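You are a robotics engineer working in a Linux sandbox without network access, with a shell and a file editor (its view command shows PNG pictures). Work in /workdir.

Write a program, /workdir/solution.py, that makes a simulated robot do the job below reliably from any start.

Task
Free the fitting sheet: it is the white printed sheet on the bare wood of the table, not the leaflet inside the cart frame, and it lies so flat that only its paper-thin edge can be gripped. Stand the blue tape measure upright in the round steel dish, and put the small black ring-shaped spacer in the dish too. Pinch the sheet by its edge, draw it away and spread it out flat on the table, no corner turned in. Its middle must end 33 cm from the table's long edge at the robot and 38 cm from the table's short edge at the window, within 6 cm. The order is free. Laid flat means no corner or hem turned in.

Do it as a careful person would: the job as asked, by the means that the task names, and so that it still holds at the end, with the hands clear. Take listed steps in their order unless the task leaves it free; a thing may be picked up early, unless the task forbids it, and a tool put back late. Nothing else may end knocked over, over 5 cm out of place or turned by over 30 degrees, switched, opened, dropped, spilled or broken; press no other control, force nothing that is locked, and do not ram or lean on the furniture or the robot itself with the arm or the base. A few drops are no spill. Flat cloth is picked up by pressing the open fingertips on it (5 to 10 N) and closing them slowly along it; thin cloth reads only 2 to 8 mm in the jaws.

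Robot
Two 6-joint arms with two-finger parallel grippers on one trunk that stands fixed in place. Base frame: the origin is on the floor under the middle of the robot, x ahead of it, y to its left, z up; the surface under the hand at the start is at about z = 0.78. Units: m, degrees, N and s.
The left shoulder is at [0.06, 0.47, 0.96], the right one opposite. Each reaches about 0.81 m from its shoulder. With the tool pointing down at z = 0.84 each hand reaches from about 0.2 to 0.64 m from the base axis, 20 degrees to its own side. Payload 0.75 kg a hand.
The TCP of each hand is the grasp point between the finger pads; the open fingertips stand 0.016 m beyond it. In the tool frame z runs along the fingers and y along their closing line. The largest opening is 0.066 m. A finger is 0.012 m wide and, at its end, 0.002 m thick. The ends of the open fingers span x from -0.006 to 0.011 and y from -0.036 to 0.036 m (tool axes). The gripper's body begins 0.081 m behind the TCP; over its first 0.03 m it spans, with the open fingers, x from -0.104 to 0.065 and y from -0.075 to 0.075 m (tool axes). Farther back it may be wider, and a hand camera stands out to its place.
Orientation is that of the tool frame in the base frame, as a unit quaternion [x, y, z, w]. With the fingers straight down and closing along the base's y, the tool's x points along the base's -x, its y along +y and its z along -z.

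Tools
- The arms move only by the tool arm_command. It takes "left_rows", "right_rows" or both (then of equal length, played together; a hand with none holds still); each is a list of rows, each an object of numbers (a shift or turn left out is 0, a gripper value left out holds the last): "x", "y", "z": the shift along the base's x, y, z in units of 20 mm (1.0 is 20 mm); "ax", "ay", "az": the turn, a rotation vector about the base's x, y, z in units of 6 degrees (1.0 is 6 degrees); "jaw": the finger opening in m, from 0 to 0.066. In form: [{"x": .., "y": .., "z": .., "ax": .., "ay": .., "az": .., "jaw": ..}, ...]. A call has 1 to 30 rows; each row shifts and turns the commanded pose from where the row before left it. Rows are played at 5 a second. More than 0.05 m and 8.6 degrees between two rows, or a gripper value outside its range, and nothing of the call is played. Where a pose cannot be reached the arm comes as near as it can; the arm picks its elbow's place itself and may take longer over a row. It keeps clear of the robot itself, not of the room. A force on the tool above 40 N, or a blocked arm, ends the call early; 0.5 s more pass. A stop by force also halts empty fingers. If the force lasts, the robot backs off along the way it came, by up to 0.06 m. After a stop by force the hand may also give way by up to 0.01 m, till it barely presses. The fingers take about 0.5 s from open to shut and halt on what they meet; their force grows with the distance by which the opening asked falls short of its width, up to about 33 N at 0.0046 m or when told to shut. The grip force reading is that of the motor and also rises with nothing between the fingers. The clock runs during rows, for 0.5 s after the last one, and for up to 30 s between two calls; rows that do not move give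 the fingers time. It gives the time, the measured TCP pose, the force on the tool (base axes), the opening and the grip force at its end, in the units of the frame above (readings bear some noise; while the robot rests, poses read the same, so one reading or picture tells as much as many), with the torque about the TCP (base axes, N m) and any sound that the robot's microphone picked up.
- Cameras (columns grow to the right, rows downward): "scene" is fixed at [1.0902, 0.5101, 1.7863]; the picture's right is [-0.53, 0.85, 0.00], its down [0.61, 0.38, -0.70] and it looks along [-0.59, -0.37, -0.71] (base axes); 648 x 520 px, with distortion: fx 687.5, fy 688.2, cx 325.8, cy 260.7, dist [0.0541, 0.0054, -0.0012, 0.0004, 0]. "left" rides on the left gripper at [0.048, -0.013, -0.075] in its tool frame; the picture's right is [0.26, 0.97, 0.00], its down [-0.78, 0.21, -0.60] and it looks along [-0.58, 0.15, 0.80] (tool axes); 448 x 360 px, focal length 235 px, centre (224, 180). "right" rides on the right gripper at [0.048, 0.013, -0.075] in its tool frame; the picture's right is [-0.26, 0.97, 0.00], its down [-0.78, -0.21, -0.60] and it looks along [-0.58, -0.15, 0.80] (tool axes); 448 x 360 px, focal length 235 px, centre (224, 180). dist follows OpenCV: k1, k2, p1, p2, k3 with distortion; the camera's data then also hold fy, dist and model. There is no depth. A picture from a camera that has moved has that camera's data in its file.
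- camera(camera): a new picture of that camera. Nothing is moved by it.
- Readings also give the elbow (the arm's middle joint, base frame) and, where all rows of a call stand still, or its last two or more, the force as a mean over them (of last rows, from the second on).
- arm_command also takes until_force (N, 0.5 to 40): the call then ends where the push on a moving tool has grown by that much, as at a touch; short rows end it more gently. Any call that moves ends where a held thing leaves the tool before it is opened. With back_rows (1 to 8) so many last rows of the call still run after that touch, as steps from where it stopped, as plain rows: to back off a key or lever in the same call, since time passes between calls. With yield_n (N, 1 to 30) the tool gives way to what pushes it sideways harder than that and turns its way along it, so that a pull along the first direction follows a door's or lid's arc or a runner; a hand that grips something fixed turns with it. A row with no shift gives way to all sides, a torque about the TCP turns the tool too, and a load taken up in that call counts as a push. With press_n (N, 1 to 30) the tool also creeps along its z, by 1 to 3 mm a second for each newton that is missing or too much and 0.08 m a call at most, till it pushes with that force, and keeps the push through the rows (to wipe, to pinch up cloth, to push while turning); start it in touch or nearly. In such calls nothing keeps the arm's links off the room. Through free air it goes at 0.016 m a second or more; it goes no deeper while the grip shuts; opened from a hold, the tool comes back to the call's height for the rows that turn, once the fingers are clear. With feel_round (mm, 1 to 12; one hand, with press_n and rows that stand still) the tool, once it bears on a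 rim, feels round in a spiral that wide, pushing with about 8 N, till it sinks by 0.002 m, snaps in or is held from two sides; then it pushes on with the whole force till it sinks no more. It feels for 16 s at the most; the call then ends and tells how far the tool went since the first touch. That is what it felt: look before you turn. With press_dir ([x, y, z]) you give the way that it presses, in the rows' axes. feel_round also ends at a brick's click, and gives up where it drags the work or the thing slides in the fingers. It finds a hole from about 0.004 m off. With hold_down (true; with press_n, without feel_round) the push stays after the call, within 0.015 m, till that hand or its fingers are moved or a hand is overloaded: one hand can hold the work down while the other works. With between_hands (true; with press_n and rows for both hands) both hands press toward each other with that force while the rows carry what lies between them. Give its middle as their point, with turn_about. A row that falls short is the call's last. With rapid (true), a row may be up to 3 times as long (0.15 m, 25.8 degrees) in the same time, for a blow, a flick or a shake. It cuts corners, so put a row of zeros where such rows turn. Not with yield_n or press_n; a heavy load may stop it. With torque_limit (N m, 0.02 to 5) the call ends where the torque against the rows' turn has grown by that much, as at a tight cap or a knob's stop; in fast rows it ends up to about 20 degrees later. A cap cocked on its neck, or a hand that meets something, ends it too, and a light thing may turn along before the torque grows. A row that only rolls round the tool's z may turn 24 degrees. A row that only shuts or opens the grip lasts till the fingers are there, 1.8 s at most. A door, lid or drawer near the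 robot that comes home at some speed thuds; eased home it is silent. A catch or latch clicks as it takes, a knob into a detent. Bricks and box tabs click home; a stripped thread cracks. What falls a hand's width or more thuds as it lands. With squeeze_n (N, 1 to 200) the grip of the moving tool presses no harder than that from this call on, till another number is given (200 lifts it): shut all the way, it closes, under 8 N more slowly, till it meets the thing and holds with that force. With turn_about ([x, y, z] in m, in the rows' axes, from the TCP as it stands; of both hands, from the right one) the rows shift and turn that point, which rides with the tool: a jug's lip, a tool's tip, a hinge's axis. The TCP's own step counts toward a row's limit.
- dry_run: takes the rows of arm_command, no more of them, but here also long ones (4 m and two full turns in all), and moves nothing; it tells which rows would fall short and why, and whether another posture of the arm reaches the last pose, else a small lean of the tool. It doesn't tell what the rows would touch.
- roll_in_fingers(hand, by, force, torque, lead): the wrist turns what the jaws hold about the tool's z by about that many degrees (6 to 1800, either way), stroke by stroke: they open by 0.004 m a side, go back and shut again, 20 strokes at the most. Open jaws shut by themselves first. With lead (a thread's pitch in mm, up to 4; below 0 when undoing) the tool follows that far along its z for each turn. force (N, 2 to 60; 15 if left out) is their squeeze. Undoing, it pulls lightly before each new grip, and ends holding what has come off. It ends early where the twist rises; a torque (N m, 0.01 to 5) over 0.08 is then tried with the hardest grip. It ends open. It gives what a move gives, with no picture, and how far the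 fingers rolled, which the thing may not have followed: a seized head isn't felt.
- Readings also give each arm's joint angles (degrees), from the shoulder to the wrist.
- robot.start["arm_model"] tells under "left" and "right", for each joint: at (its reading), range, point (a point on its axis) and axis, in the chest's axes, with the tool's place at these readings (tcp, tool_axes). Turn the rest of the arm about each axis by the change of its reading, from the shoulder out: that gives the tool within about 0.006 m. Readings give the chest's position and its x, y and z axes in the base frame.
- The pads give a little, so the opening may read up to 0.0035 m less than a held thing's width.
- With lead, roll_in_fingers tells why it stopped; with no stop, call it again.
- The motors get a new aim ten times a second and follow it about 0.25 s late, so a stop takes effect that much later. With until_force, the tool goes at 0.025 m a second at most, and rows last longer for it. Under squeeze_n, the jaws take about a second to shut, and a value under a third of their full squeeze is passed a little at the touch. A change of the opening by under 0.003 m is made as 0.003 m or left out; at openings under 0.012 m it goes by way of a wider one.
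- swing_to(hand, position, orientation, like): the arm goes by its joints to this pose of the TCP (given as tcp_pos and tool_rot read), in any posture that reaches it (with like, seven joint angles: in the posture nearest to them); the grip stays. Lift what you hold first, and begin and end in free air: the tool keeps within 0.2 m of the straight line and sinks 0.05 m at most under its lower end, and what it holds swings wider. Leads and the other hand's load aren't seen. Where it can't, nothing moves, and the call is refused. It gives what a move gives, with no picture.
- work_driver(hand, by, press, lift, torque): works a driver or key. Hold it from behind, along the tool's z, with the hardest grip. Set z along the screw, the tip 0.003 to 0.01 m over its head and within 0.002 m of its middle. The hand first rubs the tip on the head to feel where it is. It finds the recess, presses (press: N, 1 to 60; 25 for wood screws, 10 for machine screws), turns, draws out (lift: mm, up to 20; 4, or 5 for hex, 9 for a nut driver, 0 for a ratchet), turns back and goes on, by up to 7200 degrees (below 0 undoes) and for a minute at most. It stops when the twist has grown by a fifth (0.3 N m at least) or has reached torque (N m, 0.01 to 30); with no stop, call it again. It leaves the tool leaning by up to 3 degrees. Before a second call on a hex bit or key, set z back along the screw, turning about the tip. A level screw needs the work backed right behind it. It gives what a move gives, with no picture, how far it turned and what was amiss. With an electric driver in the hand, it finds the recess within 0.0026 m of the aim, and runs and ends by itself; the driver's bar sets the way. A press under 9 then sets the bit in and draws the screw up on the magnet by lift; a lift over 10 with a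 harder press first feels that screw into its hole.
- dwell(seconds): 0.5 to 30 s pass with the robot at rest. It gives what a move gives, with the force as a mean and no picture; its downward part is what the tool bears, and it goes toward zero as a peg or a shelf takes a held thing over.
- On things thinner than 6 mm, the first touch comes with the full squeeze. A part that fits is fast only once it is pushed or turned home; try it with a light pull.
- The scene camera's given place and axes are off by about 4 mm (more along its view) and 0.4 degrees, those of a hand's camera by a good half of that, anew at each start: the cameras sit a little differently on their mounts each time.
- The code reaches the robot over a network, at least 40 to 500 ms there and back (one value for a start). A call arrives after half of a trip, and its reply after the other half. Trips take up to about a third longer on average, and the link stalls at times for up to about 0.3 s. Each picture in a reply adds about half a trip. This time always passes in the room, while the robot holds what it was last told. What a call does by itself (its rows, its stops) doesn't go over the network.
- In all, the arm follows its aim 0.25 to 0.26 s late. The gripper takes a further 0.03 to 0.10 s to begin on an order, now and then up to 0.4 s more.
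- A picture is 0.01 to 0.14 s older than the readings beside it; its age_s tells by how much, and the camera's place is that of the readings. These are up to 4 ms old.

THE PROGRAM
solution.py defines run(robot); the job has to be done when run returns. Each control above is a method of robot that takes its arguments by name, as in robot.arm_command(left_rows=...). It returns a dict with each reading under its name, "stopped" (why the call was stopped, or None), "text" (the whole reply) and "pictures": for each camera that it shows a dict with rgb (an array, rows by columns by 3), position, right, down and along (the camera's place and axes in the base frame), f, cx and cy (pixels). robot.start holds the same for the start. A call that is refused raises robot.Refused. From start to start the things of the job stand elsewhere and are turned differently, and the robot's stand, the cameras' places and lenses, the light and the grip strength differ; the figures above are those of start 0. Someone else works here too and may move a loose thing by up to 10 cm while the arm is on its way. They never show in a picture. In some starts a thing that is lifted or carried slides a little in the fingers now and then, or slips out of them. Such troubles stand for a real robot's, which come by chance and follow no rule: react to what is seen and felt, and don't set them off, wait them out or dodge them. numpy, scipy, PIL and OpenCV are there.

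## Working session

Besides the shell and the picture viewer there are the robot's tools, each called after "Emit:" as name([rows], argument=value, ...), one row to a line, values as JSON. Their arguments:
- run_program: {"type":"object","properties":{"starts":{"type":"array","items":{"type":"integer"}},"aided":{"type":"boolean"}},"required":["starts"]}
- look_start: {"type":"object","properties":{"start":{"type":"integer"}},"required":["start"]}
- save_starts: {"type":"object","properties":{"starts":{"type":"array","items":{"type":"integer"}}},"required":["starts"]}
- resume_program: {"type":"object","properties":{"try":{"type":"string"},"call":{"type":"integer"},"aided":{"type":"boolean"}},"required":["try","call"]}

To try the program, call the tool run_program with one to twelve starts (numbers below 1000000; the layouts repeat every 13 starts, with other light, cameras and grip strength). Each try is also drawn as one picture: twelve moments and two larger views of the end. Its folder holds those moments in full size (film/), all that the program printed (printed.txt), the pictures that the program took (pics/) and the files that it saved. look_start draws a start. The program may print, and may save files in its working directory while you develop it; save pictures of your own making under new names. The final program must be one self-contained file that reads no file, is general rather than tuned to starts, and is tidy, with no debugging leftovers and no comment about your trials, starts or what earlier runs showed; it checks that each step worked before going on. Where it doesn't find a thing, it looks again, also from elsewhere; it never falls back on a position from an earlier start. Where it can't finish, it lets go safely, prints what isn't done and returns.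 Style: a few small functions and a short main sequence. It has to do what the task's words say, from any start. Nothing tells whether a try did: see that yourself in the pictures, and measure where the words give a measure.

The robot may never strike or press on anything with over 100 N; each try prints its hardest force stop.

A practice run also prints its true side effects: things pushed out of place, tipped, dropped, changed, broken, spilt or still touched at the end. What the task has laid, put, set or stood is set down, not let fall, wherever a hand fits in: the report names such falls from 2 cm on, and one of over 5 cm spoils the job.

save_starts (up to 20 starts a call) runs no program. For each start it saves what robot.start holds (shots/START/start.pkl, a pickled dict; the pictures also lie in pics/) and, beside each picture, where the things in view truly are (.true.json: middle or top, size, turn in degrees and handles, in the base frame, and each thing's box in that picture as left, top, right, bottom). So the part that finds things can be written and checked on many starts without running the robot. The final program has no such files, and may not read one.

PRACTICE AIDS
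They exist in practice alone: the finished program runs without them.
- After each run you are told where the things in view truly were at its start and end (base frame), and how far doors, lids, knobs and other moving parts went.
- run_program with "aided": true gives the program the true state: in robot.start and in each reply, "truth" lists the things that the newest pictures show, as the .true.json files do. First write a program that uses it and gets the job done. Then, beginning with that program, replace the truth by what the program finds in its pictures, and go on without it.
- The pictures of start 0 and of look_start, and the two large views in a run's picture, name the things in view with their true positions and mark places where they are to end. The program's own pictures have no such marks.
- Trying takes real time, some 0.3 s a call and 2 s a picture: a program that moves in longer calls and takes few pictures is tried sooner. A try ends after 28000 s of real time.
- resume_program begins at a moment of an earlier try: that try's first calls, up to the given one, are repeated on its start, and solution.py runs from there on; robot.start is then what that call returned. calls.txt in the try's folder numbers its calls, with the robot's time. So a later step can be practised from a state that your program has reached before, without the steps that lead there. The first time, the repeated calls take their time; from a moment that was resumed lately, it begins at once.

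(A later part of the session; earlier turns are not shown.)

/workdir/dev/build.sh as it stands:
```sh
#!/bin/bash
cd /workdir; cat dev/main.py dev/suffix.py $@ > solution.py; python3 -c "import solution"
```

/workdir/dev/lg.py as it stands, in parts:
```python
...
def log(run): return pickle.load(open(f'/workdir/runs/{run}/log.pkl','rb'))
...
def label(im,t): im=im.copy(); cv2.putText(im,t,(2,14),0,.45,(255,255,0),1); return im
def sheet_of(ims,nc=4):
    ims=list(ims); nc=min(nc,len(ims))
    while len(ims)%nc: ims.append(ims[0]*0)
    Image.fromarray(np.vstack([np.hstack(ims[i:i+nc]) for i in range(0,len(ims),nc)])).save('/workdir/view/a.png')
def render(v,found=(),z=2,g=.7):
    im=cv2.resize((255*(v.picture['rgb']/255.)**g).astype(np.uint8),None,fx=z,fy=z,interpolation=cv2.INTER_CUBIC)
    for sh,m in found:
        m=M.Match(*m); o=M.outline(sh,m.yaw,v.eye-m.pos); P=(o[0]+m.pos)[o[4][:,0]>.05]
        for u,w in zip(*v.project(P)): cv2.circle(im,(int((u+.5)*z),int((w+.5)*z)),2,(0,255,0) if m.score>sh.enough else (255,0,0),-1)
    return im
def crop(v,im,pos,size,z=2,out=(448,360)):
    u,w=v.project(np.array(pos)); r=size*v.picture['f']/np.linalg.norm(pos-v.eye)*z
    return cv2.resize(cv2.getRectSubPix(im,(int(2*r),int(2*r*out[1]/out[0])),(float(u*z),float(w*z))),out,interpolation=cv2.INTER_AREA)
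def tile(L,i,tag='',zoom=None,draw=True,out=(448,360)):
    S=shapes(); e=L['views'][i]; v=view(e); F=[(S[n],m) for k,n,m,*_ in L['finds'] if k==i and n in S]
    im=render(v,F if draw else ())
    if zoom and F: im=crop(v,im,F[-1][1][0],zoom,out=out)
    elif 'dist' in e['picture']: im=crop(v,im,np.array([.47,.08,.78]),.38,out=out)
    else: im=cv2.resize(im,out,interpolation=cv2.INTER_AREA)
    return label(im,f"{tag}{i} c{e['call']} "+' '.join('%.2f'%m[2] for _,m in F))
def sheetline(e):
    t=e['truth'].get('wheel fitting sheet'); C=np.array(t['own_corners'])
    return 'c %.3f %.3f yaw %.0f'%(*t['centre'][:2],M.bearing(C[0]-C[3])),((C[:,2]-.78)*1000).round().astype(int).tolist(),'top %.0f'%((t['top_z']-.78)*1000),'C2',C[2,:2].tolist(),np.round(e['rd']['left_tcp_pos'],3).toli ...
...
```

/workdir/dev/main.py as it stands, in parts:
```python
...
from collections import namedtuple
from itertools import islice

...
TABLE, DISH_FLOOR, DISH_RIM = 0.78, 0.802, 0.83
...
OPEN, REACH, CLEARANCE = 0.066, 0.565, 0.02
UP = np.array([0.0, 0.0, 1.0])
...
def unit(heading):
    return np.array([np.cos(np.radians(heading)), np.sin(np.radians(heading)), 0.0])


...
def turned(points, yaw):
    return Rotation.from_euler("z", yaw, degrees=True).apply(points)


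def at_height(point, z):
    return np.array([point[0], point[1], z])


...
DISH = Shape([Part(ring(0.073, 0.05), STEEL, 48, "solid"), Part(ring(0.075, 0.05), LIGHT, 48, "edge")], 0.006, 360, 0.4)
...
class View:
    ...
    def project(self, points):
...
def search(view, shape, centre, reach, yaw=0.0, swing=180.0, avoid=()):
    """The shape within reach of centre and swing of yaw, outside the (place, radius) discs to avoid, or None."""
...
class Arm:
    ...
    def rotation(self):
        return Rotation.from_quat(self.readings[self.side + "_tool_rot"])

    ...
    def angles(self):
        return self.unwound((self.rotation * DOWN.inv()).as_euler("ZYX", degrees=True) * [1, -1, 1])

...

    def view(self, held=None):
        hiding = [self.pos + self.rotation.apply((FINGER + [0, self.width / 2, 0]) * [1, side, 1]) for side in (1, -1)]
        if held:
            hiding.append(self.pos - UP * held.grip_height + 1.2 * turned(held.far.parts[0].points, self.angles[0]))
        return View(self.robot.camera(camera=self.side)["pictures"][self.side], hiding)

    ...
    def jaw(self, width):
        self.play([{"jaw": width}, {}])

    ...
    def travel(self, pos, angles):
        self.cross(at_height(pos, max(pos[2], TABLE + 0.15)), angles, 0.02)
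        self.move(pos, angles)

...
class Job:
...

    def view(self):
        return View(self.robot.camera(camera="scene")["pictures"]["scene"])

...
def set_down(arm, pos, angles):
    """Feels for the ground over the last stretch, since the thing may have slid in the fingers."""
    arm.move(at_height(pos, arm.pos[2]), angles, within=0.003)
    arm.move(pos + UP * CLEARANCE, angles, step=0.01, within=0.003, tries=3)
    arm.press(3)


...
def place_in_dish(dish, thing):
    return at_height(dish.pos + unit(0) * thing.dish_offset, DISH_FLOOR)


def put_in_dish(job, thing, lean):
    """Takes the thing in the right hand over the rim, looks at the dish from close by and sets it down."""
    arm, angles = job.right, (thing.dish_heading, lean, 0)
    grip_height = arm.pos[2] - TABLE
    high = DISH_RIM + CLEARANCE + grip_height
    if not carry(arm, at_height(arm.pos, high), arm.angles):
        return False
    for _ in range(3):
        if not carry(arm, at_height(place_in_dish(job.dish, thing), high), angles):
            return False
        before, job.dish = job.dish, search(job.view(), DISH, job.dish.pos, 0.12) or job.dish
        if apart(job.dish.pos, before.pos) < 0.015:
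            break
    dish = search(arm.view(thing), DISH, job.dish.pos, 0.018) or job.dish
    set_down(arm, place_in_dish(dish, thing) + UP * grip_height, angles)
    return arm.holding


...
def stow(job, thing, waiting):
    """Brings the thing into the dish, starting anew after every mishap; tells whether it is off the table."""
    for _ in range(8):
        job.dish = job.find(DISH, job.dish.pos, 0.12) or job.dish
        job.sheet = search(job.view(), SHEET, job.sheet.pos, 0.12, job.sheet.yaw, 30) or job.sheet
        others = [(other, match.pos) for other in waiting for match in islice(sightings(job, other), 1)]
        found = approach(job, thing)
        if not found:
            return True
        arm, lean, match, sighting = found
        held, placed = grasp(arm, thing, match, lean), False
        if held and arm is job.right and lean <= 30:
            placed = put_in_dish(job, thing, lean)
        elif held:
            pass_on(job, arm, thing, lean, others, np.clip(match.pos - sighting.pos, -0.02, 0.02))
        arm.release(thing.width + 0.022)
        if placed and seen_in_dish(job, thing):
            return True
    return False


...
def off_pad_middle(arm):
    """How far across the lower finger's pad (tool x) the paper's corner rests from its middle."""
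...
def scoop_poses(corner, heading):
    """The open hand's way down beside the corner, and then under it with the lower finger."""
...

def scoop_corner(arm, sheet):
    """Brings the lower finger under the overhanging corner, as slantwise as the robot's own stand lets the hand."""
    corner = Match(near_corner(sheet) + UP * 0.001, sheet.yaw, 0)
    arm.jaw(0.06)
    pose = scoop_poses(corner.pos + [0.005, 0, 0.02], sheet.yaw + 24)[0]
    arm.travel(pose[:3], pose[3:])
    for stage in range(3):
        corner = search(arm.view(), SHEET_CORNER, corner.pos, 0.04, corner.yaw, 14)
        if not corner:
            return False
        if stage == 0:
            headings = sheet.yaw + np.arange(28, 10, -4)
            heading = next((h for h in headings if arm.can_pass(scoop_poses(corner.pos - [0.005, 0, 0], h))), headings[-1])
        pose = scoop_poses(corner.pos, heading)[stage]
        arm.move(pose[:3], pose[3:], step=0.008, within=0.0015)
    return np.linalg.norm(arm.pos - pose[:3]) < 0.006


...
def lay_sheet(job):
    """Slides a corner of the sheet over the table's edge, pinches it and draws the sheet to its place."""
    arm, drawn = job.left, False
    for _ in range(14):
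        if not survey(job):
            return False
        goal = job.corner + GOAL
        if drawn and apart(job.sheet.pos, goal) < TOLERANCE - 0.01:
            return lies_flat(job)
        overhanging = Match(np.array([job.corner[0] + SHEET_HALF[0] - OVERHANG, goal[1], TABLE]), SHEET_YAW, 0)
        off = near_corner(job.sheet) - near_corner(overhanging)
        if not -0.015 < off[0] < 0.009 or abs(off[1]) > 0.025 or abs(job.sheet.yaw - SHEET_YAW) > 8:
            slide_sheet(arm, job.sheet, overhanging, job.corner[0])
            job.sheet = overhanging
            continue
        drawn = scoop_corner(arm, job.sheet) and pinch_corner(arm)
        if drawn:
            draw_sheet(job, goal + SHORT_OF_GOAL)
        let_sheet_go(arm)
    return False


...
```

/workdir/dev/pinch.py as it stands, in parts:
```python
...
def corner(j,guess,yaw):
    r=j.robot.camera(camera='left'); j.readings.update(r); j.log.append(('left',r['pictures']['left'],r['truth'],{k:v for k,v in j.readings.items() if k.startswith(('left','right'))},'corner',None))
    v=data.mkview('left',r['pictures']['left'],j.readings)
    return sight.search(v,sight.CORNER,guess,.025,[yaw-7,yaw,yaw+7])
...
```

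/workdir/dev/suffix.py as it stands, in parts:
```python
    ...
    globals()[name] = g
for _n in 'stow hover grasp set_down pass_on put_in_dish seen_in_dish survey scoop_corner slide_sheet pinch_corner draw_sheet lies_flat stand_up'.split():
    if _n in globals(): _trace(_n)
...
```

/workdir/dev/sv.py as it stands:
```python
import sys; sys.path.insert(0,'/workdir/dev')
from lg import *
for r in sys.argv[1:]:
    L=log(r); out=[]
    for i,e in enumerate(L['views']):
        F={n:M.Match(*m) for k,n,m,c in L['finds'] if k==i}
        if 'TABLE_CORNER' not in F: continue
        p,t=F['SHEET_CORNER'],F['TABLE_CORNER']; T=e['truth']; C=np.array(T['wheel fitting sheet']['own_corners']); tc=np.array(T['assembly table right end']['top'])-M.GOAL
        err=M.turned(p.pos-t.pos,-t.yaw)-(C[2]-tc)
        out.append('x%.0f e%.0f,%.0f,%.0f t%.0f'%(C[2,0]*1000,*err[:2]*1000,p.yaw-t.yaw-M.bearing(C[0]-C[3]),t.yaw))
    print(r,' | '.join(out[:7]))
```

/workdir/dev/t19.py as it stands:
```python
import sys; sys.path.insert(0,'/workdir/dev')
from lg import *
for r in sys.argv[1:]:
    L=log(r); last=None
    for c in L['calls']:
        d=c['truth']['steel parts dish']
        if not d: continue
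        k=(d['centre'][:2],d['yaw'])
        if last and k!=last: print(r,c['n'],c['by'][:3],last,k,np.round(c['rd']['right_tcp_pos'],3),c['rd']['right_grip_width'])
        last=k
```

View /workdir/view/a.png

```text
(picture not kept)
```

```bash
cd /workdir && cat > dev/t21.py <<'E'
import sys; sys.path.insert(0,'/workdir/dev')
from lg import *
from main import Rotation
class A:
    def __init__(s,e): s.e=e; rd=e['rd']; s.pos=np.array(rd['left_tcp_pos']); s.rotation=Rotation.from_quat(rd['left_tool_rot']); s.width=rd['left_grip_width']
    def view(s): return view(s.e)
ims=[]
for r in sys.argv[1:]:
    L=log(r); last=None
    for i,e in enumerate(L['views']):
        if e['by']=='off_pad_middle' and e['call']!=last:
            last=e['call']; a=A(e); v=view(e); off=M.off_pad_middle(a); im=render(v,z=3)
            for al in (0.014,0,-0.01):
                for ac,col in ((M.PAD_MIDDLE,(0,255,0)),(M.PAD_MIDDLE+off,(255,0,0))):
                    u,w=v.project(a.pos+a.rotation.apply([ac,a.width/2,al])); cv2.circle(im,(int(u*3),int(w*3)),3,col,-1)
            ims.append(label(crop(v,im,a.pos+a.rotation.apply([.005,a.width/2,0.003]),.035,z=3,out=(360,290)),'%s c%d w%.0f off %.1f'%(r[9:],e['call'],a.width*1000,off*1000)))
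sheet_of(ims[:20],5)
E
python3 dev/t21.py 072_start113 072_start116
```

```text
(no output)
```

View /workdir/view/a.png

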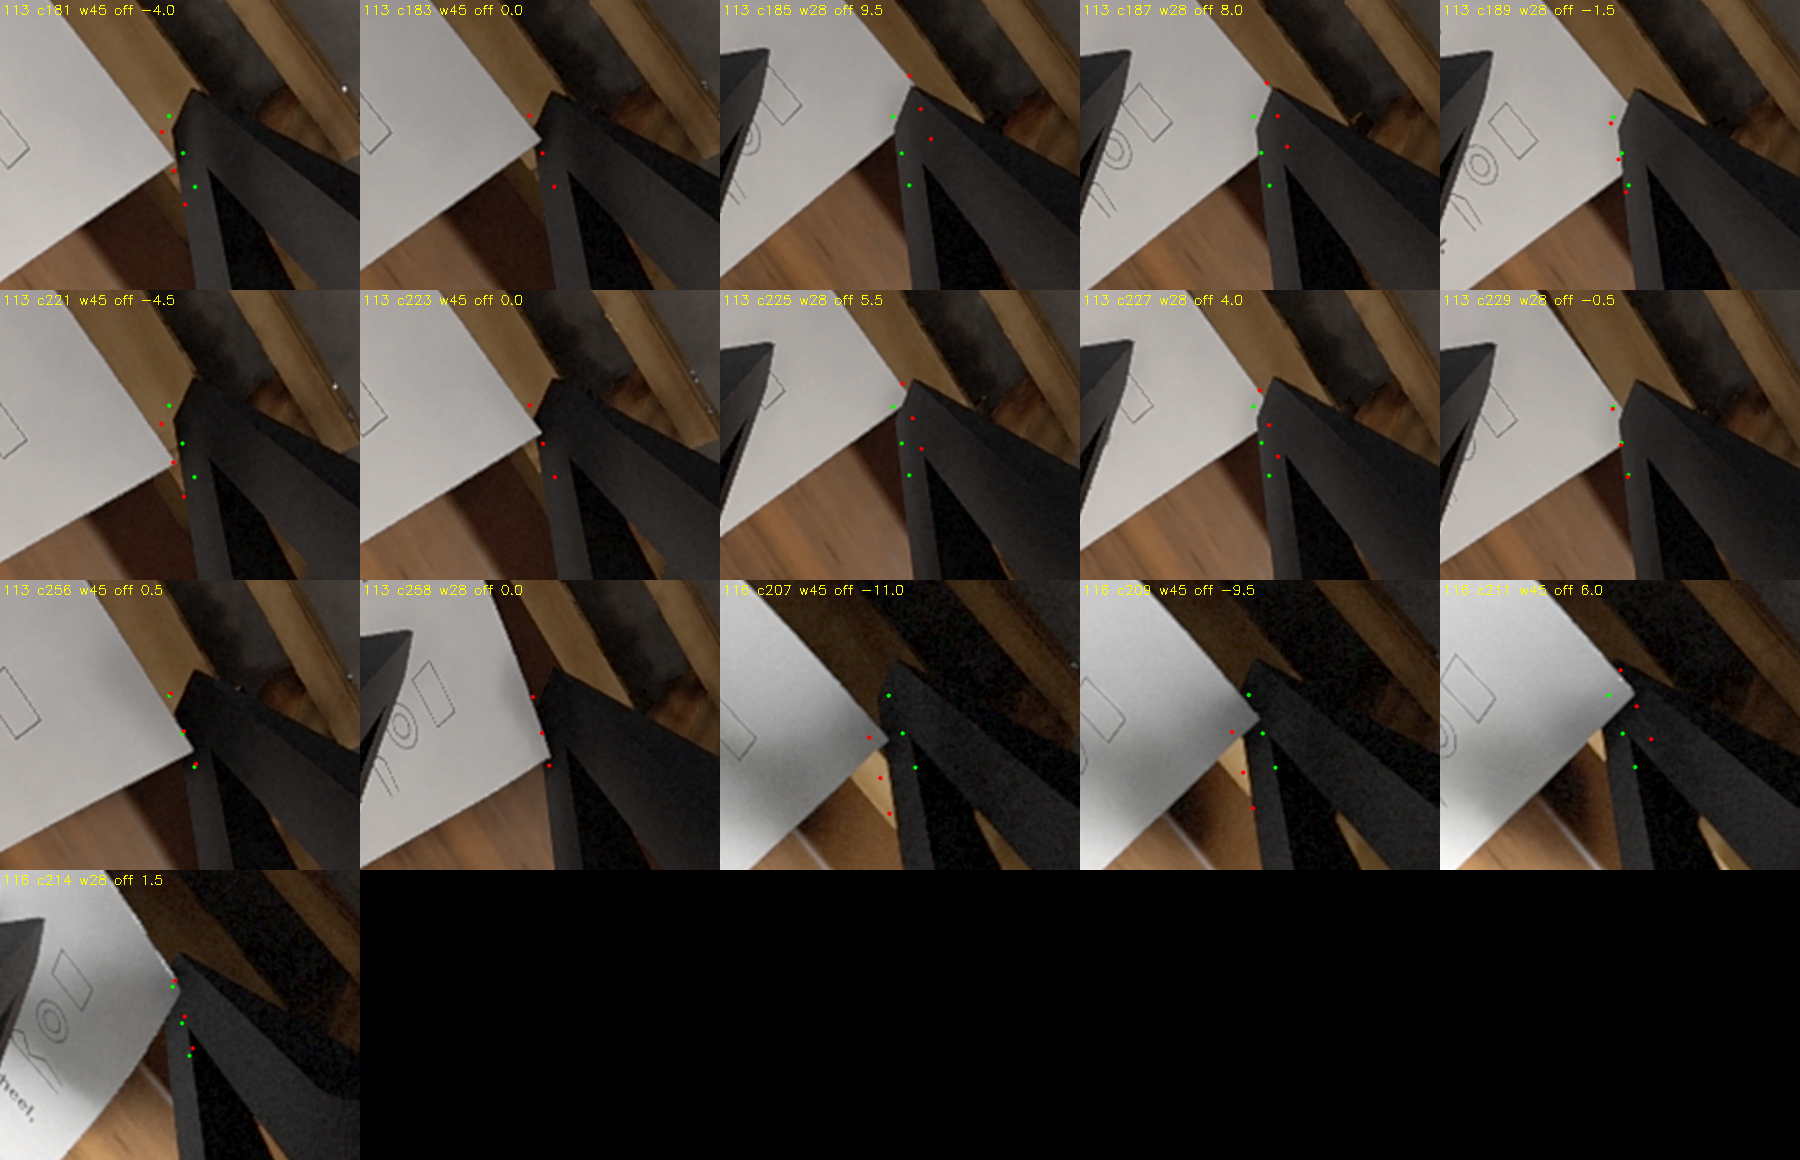

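```bash
cd /workdir/dev && python3 - <<'E'
s=open('main.py').read()
def rep(a,b,n=1):
    global s
    assert s.count(a)==n,(a,s.count(a))
    s=s.replace(a,b)
rep('''    def view(self, held=None):''','''    def view(self):''')
rep('''        if held:
            hiding.append(self.pos - UP * held.grip_height + 1.2 * turned(held.far.parts[0].points, self.angles[0]))
''','')
rep('''def put_in_dish(job, thing, lean):
    """Takes the thing in the right hand over the rim, looks at the dish from close by and sets it down."""
''','''def drift_at_dish(job, thing):
    """Where the right hand, turned as it will set the thing down, sees the dish, less where the fixed camera does."""
    arm, heading = job.right, thing.dish_heading
    arm.jaw(OPEN)
    arm.travel(at_height(job.dish.pos - unit(heading) * 0.06, TABLE + 0.135), (heading, 20, 0))
    close = search(arm.view(), DISH, job.dish.pos, 0.04)
    far = search(job.view(), DISH, job.dish.pos, 0.02)
    return close.pos - far.pos if close and far else np.zeros(3)


def put_in_dish(job, thing, lean, drift):
    """Takes the thing in the right hand over the rim, makes sure that the dish is still there and sets it down."""
''')
rep('''at_height(place_in_dish(job.dish, thing), high), angles):''','''at_height(place_in_dish(job.dish, thing) + drift, high), angles):''')
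rep('''    dish = search(arm.view(thing), DISH, job.dish.pos, 0.018) or job.dish
    set_down(arm, place_in_dish(dish, thing) + UP * grip_height, angles)''','''    set_down(arm, place_in_dish(job.dish, thing) + drift + UP * grip_height, angles)''')
rep('''    for _ in range(8):
        job.dish = job.find''','''    drift = drift_at_dish(job, thing)
    for _ in range(8):
        job.dish = job.find''')
rep('''put_in_dish(job, thing, lean)
''','''put_in_dish(job, thing, lean, drift)
''')
rep('''def scoop_corner(arm, sheet):''','''def scoop_corner(arm, sheet, nearer):''')
rep('''        pose = scoop_poses(corner.pos, heading)[stage]''','''        pose = scoop_poses(corner.pos + unit(heading - 90) * nearer, heading)[stage]''')
rep('''    arm, drawn = job.left, False
''','''    arm, drawn = job.left, False
    nearer = cycle((0.001, 0.004, 0.006, -0.001))
''')
rep('''scoop_corner(arm, job.sheet) and''','''scoop_corner(arm, job.sheet, next(nearer)) and''')
rep('import islice','import cycle, islice')
open('main.py','w').write(s)
E
sed -i 's/stand_up/stand_up drift_at_dish/' suffix.py; ./build.sh
```

```text
(no output)
```

Emit:
run_program(starts=[1001,1002,1003,1004,1005,1006], aided=true)

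```text
start 1001: the program ran to its end; ended at 467 s after 343 calls; force stops 0; side effects: none; picture: runs/073_start1001/film.png
truly, at the start (base frame, m): tape measure middle [0.447, 0.099, 0.814], turned -138.0 degrees; parts dish top [0.38, -0.14, 0.802], turned 90.0 degrees; wheel spacer middle [0.373, 0.06, 0.791], turned -141.0 degrees; wheel fitting sheet middle [0.415, 0.135, 0.78], its own corners [[0.533, 0.001, 0.78], [0.513, 0.284, 0.78], [0.297, 0.269, 0.78], [0.317, -0.014, 0.78]], 100% lying open; assembly table right end top [0.61, 0.14, 0.78], turned 90.0 degrees; steel parts dish middle [0.38, -0.14, 0.809], turned 90.0 degrees; lock nut middle [0.513, -0.218, 0.849], turned 90.0 degrees
truly, at the end (base frame, m): tape measure middle [0.395, -0.14, 0.836], turned 88.0 degrees; parts dish top [0.38, -0.14, 0.802], turned 90.0 degrees; wheel spacer middle [0.347, -0.139, 0.813], turned 157.0 degrees; wheel fitting sheet middle [0.366, 0.133, 0.78], its own corners [[0.462, -0.018, 0.78], [0.486, 0.265, 0.78], [0.271, 0.283, 0.78], [0.246, 0.001, 0.779]], 100% lying open; assembly table right end top [0.61, 0.14, 0.78], turned 90.0 degrees; steel parts dish middle [0.38, -0.14, 0.809], turned 90.0 degrees; lock nut middle [0.513, -0.218, 0.849], turned 90.0 degrees; lock nut middle [0.333, -0.542, 0.849], turned 90.0 degrees
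Not done: the sheet is not seen flat at its place.
dri+ hov+ gra+ set put+ see+ sto+ dri+ hov+ gra+ set pas hov+ gra+ set put+ see+ sto+ see+ see+ sur+ sli sur+ sli sur+ sli sur+ sli sur+ sli sur+ sli sur+ sli sur+ sli sur+ sli sur+ sli sur+ sli sur+ sli sur+ sli sur+ sli stops 0

start 1002: the program ran to its end; ended at 247 s after 218 calls; force stops 0; side effects: none; picture: runs/073_start1002/film.png
truly, at the start (base frame, m): tape measure middle [0.402, 0.086, 0.814], turned -147.0 degrees; parts dish top [0.38, -0.14, 0.802], turned 90.0 degrees; wheel spacer middle [0.484, 0.159, 0.791], turned -96.0 degrees; wheel fitting sheet middle [0.415, 0.135, 0.78], its own corners [[0.533, 0.001, 0.78], [0.513, 0.284, 0.78], [0.297, 0.269, 0.78], [0.317, -0.014, 0.78]], 100% lying open; assembly table right end top [0.61, 0.14, 0.78], turned 90.0 degrees; steel parts dish middle [0.38, -0.14, 0.809], turned 90.0 degrees; lock nut middle [0.512, -0.218, 0.849], turned 90.0 degrees
truly, at the end (base frame, m): tape measure middle [0.379, -0.152, 0.836], turned -84.0 degrees; parts dish top [0.372, -0.139, 0.802], turned 96.0 degrees; wheel spacer middle [0.338, -0.168, 0.813], turned 111.0 degrees; wheel fitting sheet middle [0.586, 0.146, 0.78], its own corners [[0.707, 0.016, 0.78], [0.679, 0.298, 0.78], [0.464, 0.277, 0.78], [0.492, -0.006, 0.78]], 100% lying open; assembly table right end top [0.61, 0.14, 0.78], turned 90.0 degrees; steel parts dish middle [0.372, -0.139, 0.809], turned 96.0 degrees; lock nut middle [0.512, -0.218, 0.849], turned 90.0 degrees
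Not done: the spacer is not seen in the dish.
dri+ hov+ gra+ set put+ see+ sto+ dri+ hov+ gra+ set pas hov+ gra+ set put+ see+ sto+ see+ see- sur+ sli sur+ sco+ pin+ dra sur+ lie+ stops 0

start 1003: the program ran to its end; ended at 249 s after 234 calls; force stops 0; side effects: none; picture: runs/073_start1003/film.png
truly, at the start (base frame, m): tape measure middle [0.375, 0.137, 0.814], turned -13.0 degrees; parts dish top [0.38, -0.14, 0.802], turned 90.0 degrees; wheel spacer middle [0.517, 0.082, 0.791], turned 149.0 degrees; wheel fitting sheet middle [0.415, 0.135, 0.78], its own corners [[0.533, 0.001, 0.78], [0.513, 0.284, 0.78], [0.297, 0.269, 0.78], [0.317, -0.014, 0.78]], 100% lying open; assembly table right end top [0.61, 0.14, 0.78], turned 90.0 degrees; steel parts dish middle [0.38, -0.14, 0.809], turned 90.0 degrees; lock nut middle [0.512, -0.218, 0.849], turned 90.0 degrees
truly, at the end (base frame, m): tape measure middle [0.398, -0.141, 0.836], turned -83.0 degrees; parts dish top [0.38, -0.14, 0.802], turned 90.0 degrees; wheel spacer middle [0.349, -0.149, 0.813], turned 73.0 degrees; wheel fitting sheet middle [0.587, 0.151, 0.78], its own corners [[0.702, 0.016, 0.78], [0.687, 0.299, 0.78], [0.471, 0.287, 0.78], [0.486, 0.004, 0.78]], 100% lying open; assembly table right end top [0.61, 0.14, 0.78], turned 90.0 degrees; steel parts dish middle [0.38, -0.14, 0.809], turned 90.0 degrees; lock nut middle [0.512, -0.218, 0.849], turned 90.0 degrees
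dri+ hov+ gra+ set pas hov+ gra+ set put+ see+ sto+ dri+ hov+ gra+ set pas hov+ gra+ set put+ see+ sto+ see+ see+ sur+ sli sur+ sco+ pin+ dra sur+ lie+ stops 0

start 1004: the program ran to its end; ended at 229 s after 202 calls; force stops 0; side effects: none; picture: runs/073_start1004/film.png
truly, at the start (base frame, m): tape measure middle [0.367, 0.205, 0.814], turned 169.0 degrees; parts dish top [0.38, -0.19, 0.802], turned 90.0 degrees; wheel spacer middle [0.479, 0.034, 0.791], turned 86.0 degrees; wheel fitting sheet middle [0.415, 0.085, 0.78], its own corners [[0.533, -0.049, 0.78], [0.513, 0.234, 0.78], [0.297, 0.219, 0.78], [0.317, -0.064, 0.78]], 100% lying open; assembly table right end top [0.61, 0.09, 0.78], turned 90.0 degrees; steel parts dish middle [0.38, -0.19, 0.809], turned 90.0 degrees; lock nut middle [0.513, -0.268, 0.849], turned 90.0 degrees; tow handle middle [0.762, 0.35, 0.793], turned 90.0 degrees
truly, at the end (base frame, m): tape measure middle [0.39, -0.187, 0.836], turned 92.0 degrees; parts dish top [0.38, -0.19, 0.802], turned 90.0 degrees; wheel spacer middle [0.347, -0.185, 0.813], turned 35.0 degrees; wheel fitting sheet middle [0.582, 0.098, 0.78], its own corners [[0.697, -0.038, 0.78], [0.683, 0.246, 0.78], [0.467, 0.235, 0.78], [0.481, -0.049, 0.78]], 100% lying open; assembly table right end top [0.61, 0.09, 0.78], turned 90.0 degrees; steel parts dish middle [0.38, -0.19, 0.809], turned 90.0 degrees; lock nut middle [0.513, -0.268, 0.849], turned 90.0 degrees
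dri+ hov+ gra+ set put+ see+ sto+ dri+ hov+ gra+ set pas hov+ gra+ set put+ see+ sto+ see+ see+ sur+ sli sur+ sco+ pin+ dra sur+ lie+ stops 0

start 1005: the program ran to its end; ended at 305 s after 245 calls; force stops 0; side effects: none; picture: runs/073_start1005/film.png
truly, at the start (base frame, m): tape measure middle [0.485, 0.204, 0.814], turned 78.0 degrees; parts dish top [0.38, -0.09, 0.802], turned 90.0 degrees; wheel spacer middle [0.473, 0.061, 0.791], turned 145.0 degrees; wheel fitting sheet middle [0.415, 0.185, 0.78], its own corners [[0.533, 0.051, 0.78], [0.513, 0.334, 0.78], [0.297, 0.319, 0.78], [0.317, 0.036, 0.78]], 100% lying open; assembly table right end top [0.61, 0.19, 0.78], turned 90.0 degrees; steel parts dish middle [0.38, -0.09, 0.809], turned 90.0 degrees; lock nut middle [0.512, -0.168, 0.849], turned 90.0 degrees
truly, at the end (base frame, m): tape measure middle [0.394, -0.093, 0.836], turned 93.0 degrees; wheel spacer middle [0.347, -0.091, 0.813], turned 69.0 degrees; wheel fitting sheet middle [0.586, 0.207, 0.781], its own corners [[0.704, 0.073, 0.78], [0.684, 0.356, 0.78], [0.471, 0.34, 0.793], [0.488, 0.061, 0.78]], 100% lying open; assembly table right end top [0.61, 0.19, 0.78], turned 90.0 degrees; steel parts dish middle [0.38, -0.09, 0.809], turned 90.0 degrees; lock nut middle [0.512, -0.168, 0.849], turned 90.0 degrees
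dri+ hov+ gra+ set pas hov+ gra+ set put+ see+ sto+ dri+ hov+ gra+ set pas hov+ gra+ set put+ see+ sto+ see+ see+ sur+ sli sur+ sco+ pin+ dra sur+ lie+ stops 0

start 1006: the program ran to its end; ended at 233 s after 209 calls; force stops 0; side effects: none; picture: runs/073_start1006/film.png
truly, at the start (base frame, m): tape measure middle [0.333, 0.233, 0.814], turned 15.0 degrees; parts dish top [0.38, -0.14, 0.802], turned 90.0 degrees; wheel spacer middle [0.479, 0.004, 0.791], turned -67.0 degrees; wheel fitting sheet middle [0.415, 0.135, 0.78], its own corners [[0.533, 0.001, 0.78], [0.513, 0.284, 0.78], [0.297, 0.269, 0.78], [0.317, -0.014, 0.78]], 100% lying open; assembly table right end top [0.61, 0.14, 0.78], turned 90.0 degrees; steel parts dish middle [0.38, -0.14, 0.809], turned 90.0 degrees; lock nut middle [0.513, -0.218, 0.849], turned 90.0 degrees; tow handle middle [0.762, 0.4, 0.793], turned 90.0 degrees
truly, at the end (base frame, m): tape measure middle [0.391, -0.136, 0.836], turned -90.0 degrees; wheel spacer middle [0.341, -0.141, 0.813], turned -116.0 degrees; wheel fitting sheet middle [0.585, 0.153, 0.78], its own corners [[0.706, 0.022, 0.78], [0.679, 0.305, 0.78], [0.464, 0.284, 0.78], [0.491, 0.002, 0.78]], 100% lying open; assembly table right end top [0.61, 0.14, 0.78], turned 90.0 degrees; steel parts dish middle [0.38, -0.141, 0.809], turned 88.0 degrees; lock nut middle [0.513, -0.218, 0.849], turned 90.0 degrees
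dri+ hov+ gra+ set put+ see+ sto+ dri+ hov+ gra+ set pas hov+ gra+ set put+ see+ sto+ see+ see+ sur+ sli sur+ sco+ pin+ dra sur+ lie+ stops 0
```

```bash
cd /workdir && cat dev/tr.py; python3 dev/tr.py 073_start1001 | head -50; python3 dev/sv.py 073_start1001 | head -20
```

```text
import sys; sys.path.insert(0,'/workdir/dev')
from lg import *
for r in sys.argv[1:]:
    L=log(r); print(r); last=None
    for c in L['calls']:
        if c['k']!='arm_command': continue
        side='left' if 'left_rows' in c['rows'] else 'right'; rd=c['rd']
        w=rd[side+'_grip_width']
        if not(0.012<w<0.036 and rd[side+'_grasp_force']>8): last=None; continue
        t=c['truth']['tape measure' if w>0.027 else 'wheel spacer']; p=np.array(rd[side+'_tcp_pos'])
        d=np.array(t['centre'])-p; cur=np.r_[d[2]*1000,t['tilt']]
        if last is None or np.abs(cur-last).max()>2.5:
            print(c['n'],side[0],[b for b in c['by'] if b not in('play','glide','move')][:1],'tcp',np.round(p,3),'d',np.round(d*1000),'tilt',t['tilt'],'foot %.0f'%((t['foot_top_z'][0]-.78)*1000),'w',w,'F',rd[side+'_grasp_force']); last=cur
073_start1001
28 r ['jaw'] tcp [0.377 0.066 0.798] d [-1. -2. -6.] tilt 1 foot 0 w 0.0215 F 33.4
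34 r ['carry'] tcp [ 0.35  -0.137  0.872] d [-3. -1. -9.] tilt 1 foot 72 w 0.0211 F 32.8
78 l ['jaw'] tcp [0.437 0.087 0.829] d [  7.  11. -15.] tilt 0 foot 0 w 0.0323 F 32.9
81 l ['carry'] tcp [0.408 0.064 0.855] d [  7.   7. -17.] tilt 4 foot 22 w 0.0323 F 32.9
84 l ['carry'] tcp [0.354 0.03  0.87 ] d [ -1.   1. -14.] tilt 6 foot 39 w 0.0323 F 33.3
111 r ['jaw'] tcp [0.346 0.033 0.819] d [ 1.  1. -5.] tilt 1 foot 0 w 0.0317 F 32.8
073_start1001 x342 e-2,1,-1 t-0 | x276 e-2,4,-1 t-0 | x276 e-3,3,2 t-0 | x276 e-3,3,0 t-0 | x276 e-4,2,3 t-0 | x277 e-3,3,-0 t-0 | x276 e-2,2,2 t-0
```

```bash
cd /workdir && python3 dev/t19.py $(ls runs | grep -E '^073'); grep -h 'drift_at_dish \[' runs/073*/events.txt; cat dev/dr.py; python3 dev/dr.py 073_start1005
```

```text
073_start1002 124 ['play', 'glide', 'move'] ([0.38, -0.14], 90.0) ([0.376, -0.144], 91.0) [ 0.325 -0.194  0.842] 0.0213
073_start1002 125 ['play', 'press', 'set_down'] ([0.376, -0.144], 91.0) ([0.375, -0.144], 92.0) [ 0.325 -0.195  0.841] 0.0213
073_start1002 126 ['play', 'jaw', 'release'] ([0.375, -0.144], 92.0) ([0.379, -0.139], 92.0) [ 0.326 -0.195  0.841] 0.0455
073_start1002 127 ['play', 'glide', 'move'] ([0.379, -0.139], 92.0) ([0.372, -0.139], 96.0) [ 0.304 -0.2    0.882] 0.0455
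073_start1006 42 ['play', 'glide', 'move'] ([0.38, -0.14], 90.0) ([0.38, -0.141], 88.0) [ 0.316 -0.151  0.865] 0.0454
11 12 <drift_at_dish [-0.001, 0.004, 0.0]
53 57 <drift_at_dish [-0.001, 0.002, 0.0]
11 12 <drift_at_dish [0.005, 0.006, 0.0]
55 62 <drift_at_dish [-0.012, -0.043, 0.0]
11 11 <drift_at_dish [0.011, -0.007, 0.0]
89 93 <drift_at_dish [0.005, -0.002, 0.0]
12 13 <drift_at_dish [-0.006, 0.005, 0.0]
53 59 <drift_at_dish [0.003, -0.003, 0.0]
11 13 <drift_at_dish [0.007, -0.007, 0.0]
92 110 <drift_at_dish [0.006, -0.008, 0.0]
11 12 <drift_at_dish [-0.005, -0.011, 0.0]
52 56 <drift_at_dish [-0.005, -0.004, 0.0]
import sys; sys.path.insert(0,'/workdir/dev')
from lg import *
from main import Rotation
for r in sys.argv[1:]:
    L=log(r); print(r,end=' ')
    for i,e in enumerate(L['views']):
        if e['by'] in ('draw_sheet','let_sheet_go','_test','lies_flat'):
            t=e['truth']['wheel fitting sheet']; C=np.array(t['own_corners']); rd=e['rd']
            h=(Rotation.from_quat(rd['left_tool_rot'])*M.DOWN.inv()).as_euler('ZYX',degrees=True)[0]
            if e['by']!='draw_sheet' and rd['left_tcp_pos'][0]<.35: continue
            print('|%s %.0f,%.0f y%.0f h%.0f z%s t%.0f'%(e['by'][0],*np.array(t['centre'][:2])*1000,M.bearing(C[0]-C[3]),h,'/'.join('%.0f'%z for z in (C[1:3,2]-.78)*1000),(t['top_z']-.78)*1000),end=' ')
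    print()
073_start1005 |d 377,200 y4 h28 z6/42 t42 |d 391,200 y-1 h28 z7/42 t42 |d 438,199 y-0 h33 z12/41 t41 |d 504,216 y9 h37 z26/38 t38 |d 543,214 y5 h32 z27/38 t38 
```

```bash
cd /workdir && cat > dev/t22.py <<'E'
import sys; sys.path.insert(0,'/workdir/dev')
from lg import *
for r in sys.argv[1:]:
    L=log(r); n=0
    for c in L['calls']:
        if 'slide_sheet' in c['by'] and c['k']=='arm_command' and n<40:
            rows=c['rows']['left_rows']; n+=1
            tot=[sum(q.get(k,0) for q in rows)*f for k,f in (('x',20),('y',20),('z',20),('az',6))]
            print(c['n'],c['by'][1],'cmd',np.round(tot),*sheetline(c)[:1],'tcp',np.round(c['rd']['left_tcp_pos'],3),'F',c['rd']['left_contact_force'])
E
python3 dev/t22.py 073_start1001; cat > dev/t23.py <<'E'
import sys; sys.path.insert(0,'/workdir/dev')
from lg import *
ims=[]
for r in sys.argv[1:]:
    L=log(r)
    for i,e in enumerate(L['views']):
        if e['by']=='drift_at_dish' and 'dist' not in e['picture']: ims.append(tile(L,i,r[9:]+' '))
sheet_of(ims[:12],4)
E
python3 dev/t23.py $(ls runs | grep -E '^073')
```

```text
138 jaw cmd [0 0 0 0] c 0.421 0.143 yaw -11 tcp [0.366 0.414 1.011] F [-4.8, -1.1, -0.4]
142 press cmd [0. 0. 0. 0.] c 0.422 0.142 yaw -11 tcp [0.382 0.14  0.798] F [2.7, -2.9, 8.6]
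143 slide_sheet cmd [-54. -15.   0.  14.] c 0.377 0.131 yaw -8 tcp [0.335 0.125 0.799] F [12.7, -9.7, 11.2]
144 slide_sheet cmd [-7.  0.  0.  0.] c 0.370 0.130 yaw -8 tcp [0.328 0.125 0.799] F [11.8, -9.8, 10.7]
145 glide cmd [ 0.  0. 41.  0.] c 0.363 0.133 yaw -8 tcp [0.316 0.133 0.818] F [-1.6, 2.4, -8.2]
146 glide cmd [11. -8. 23.  0.] c 0.363 0.133 yaw -8 tcp [0.326 0.123 0.839] F [-2.2, 1.3, -9.4]
154 jaw cmd [0 0 0 0] c 0.363 0.133 yaw -8 tcp [0.329 0.401 1.011] F [-12.1, 1.1, -1.7]
158 press cmd [0. 0. 0. 0.] c 0.364 0.132 yaw -8 tcp [0.327 0.13  0.798] F [2.5, -1.5, 8.3]
159 slide_sheet cmd [ 4. -5.  0. 12.] c 0.367 0.130 yaw -7 tcp [0.329 0.127 0.798] F [-9.1, 12.1, 9.3]
160 glide cmd [ 0.  0. 42.  0.] c 0.366 0.131 yaw -7 tcp [0.326 0.133 0.818] F [-1.6, 2.2, -9.2]
161 glide cmd [ 4. -6. 22. -0.] c 0.366 0.131 yaw -7 tcp [0.329 0.127 0.839] F [-0.7, 2.7, -8.8]
169 jaw cmd [0 0 0 0] c 0.366 0.131 yaw -7 tcp [0.33  0.397 1.01 ] F [-9.8, 1.2, -4.5]
173 press cmd [0. 0. 0. 0.] c 0.367 0.130 yaw -7 tcp [0.328 0.128 0.798] F [2.5, -0.9, 8.5]
174 slide_sheet cmd [ 2. -2.  0. 11.] c 0.367 0.130 yaw -7 tcp [0.328 0.128 0.798] F [-10.1, 12.3, 9.3]
175 glide cmd [ 0.  0. 42.  0.] c 0.366 0.131 yaw -7 tcp [0.324 0.133 0.817] F [-1.0, 2.2, -8.3]
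176 glide cmd [ 4. -6. 23. -0.] c 0.366 0.131 yaw -7 tcp [0.329 0.128 0.84 ] F [0.0, 1.7, -8.3]
184 jaw cmd [0 0 0 0] c 0.366 0.131 yaw -7 tcp [0.33  0.398 1.01 ] F [-12.4, 2.3, -5.9]
188 press cmd [0. 0. 0. 0.] c 0.366 0.131 yaw -7 tcp [0.329 0.128 0.798] F [1.8, -2.5, 8.2]
189 slide_sheet cmd [ 2. -3.  0. 11.] c 0.367 0.130 yaw -7 tcp [0.329 0.128 0.798] F [-9.6, 12.2, 10.6]
190 glide cmd [ 0.  0. 42.  0.] c 0.365 0.132 yaw -7 tcp [0.325 0.133 0.818] F [-1.8, 1.6, -8.7]
191 glide cmd [ 4. -6. 22. -0.] c 0.365 0.132 yaw -7 tcp [0.33  0.128 0.839] F [-0.8, 2.2, -7.8]
199 jaw cmd [0 0 0 0] c 0.365 0.132 yaw -7 tcp [0.329 0.398 1.01 ] F [-8.4, 1.5, -2.6]
203 press cmd [0. 0. 0. 0.] c 0.366 0.131 yaw -7 tcp [0.328 0.128 0.798] F [2.2, -2.4, 9.1]
204 slide_sheet cmd [ 3. -1.  0. 11.] c 0.366 0.131 yaw -7 tcp [0.328 0.128 0.798] F [-11.3, 10.3, 9.0]
205 glide cmd [ 0.  0. 42.  0.] c 0.365 0.133 yaw -7 tcp [0.325 0.134 0.818] F [-1.9, 2.2, -8.7]
206 glide cmd [ 3. -6. 22. -0.] c 0.365 0.133 yaw -7 tcp [0.329 0.129 0.84 ] F [-1.8, 1.0, -7.8]
214 jaw cmd [0 0 0 0] c 0.365 0.133 yaw -7 tcp [0.331 0.4   1.01 ] F [-8.0, 2.1, -2.7]
218 press cmd [0. 0. 0. 0.] c 0.366 0.132 yaw -7 tcp [0.328 0.129 0.798] F [-1.5, 2.1, 7.0]
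219 slide_sheet cmd [ 2. -5.  0. 11.] c 0.367 0.131 yaw -7 tcp [0.329 0.127 0.798] F [-8.9, 13.3, 9.4]
220 glide cmd [ 0.  0. 42.  0.] c 0.365 0.133 yaw -7 tcp [0.325 0.133 0.818] F [-0.2, 2.0, -9.2]
221 glide cmd [ 4. -6. 22.  0.] c 0.365 0.133 yaw -7 tcp [0.329 0.127 0.84 ] F [-0.5, 2.6, -7.9]
229 jaw cmd [0 0 0 0] c 0.365 0.133 yaw -7 tcp [0.329 0.398 1.011] F [-6.1, 1.7, 0.1]
233 press cmd [0. 0. 0. 0.] c 0.366 0.132 yaw -7 tcp [0.327 0.129 0.798] F [2.4, -2.2, 8.1]
234 slide_sheet cmd [ 2. -3.  0. 11.] c 0.368 0.131 yaw -7 tcp [0.328 0.127 0.798] F [-9.8, 11.8, 9.7]
235 glide cmd [ 0.  0. 42.  0.] c 0.365 0.134 yaw -7 tcp [0.325 0.133 0.818] F [-1.7, 1.2, -9.7]
236 glide cmd [ 4. -6. 22.  0.] c 0.365 0.134 yaw -7 tcp [0.33  0.127 0.839] F [-1.8, 1.2, -8.0]
244 jaw cmd [0 0 0 0] c 0.365 0.134 yaw -7 tcp [0.331 0.4   1.01 ] F [-13.0, 1.9, -5.5]
248 press cmd [0. 0. 0. 0.] c 0.366 0.133 yaw -7 tcp [0.327 0.131 0.798] F [3.6, -3.3, 8.1]
249 slide_sheet cmd [ 1. -6.  0. 11.] c 0.367 0.131 yaw -6 tcp [0.328 0.128 0.798] F [-8.7, 13.3, 9.8]
250 glide cmd [ 0.  0. 42.  0.] c 0.366 0.132 yaw -6 tcp [0.323 0.133 0.819] F [-0.9, 1.9, -9.6]
```

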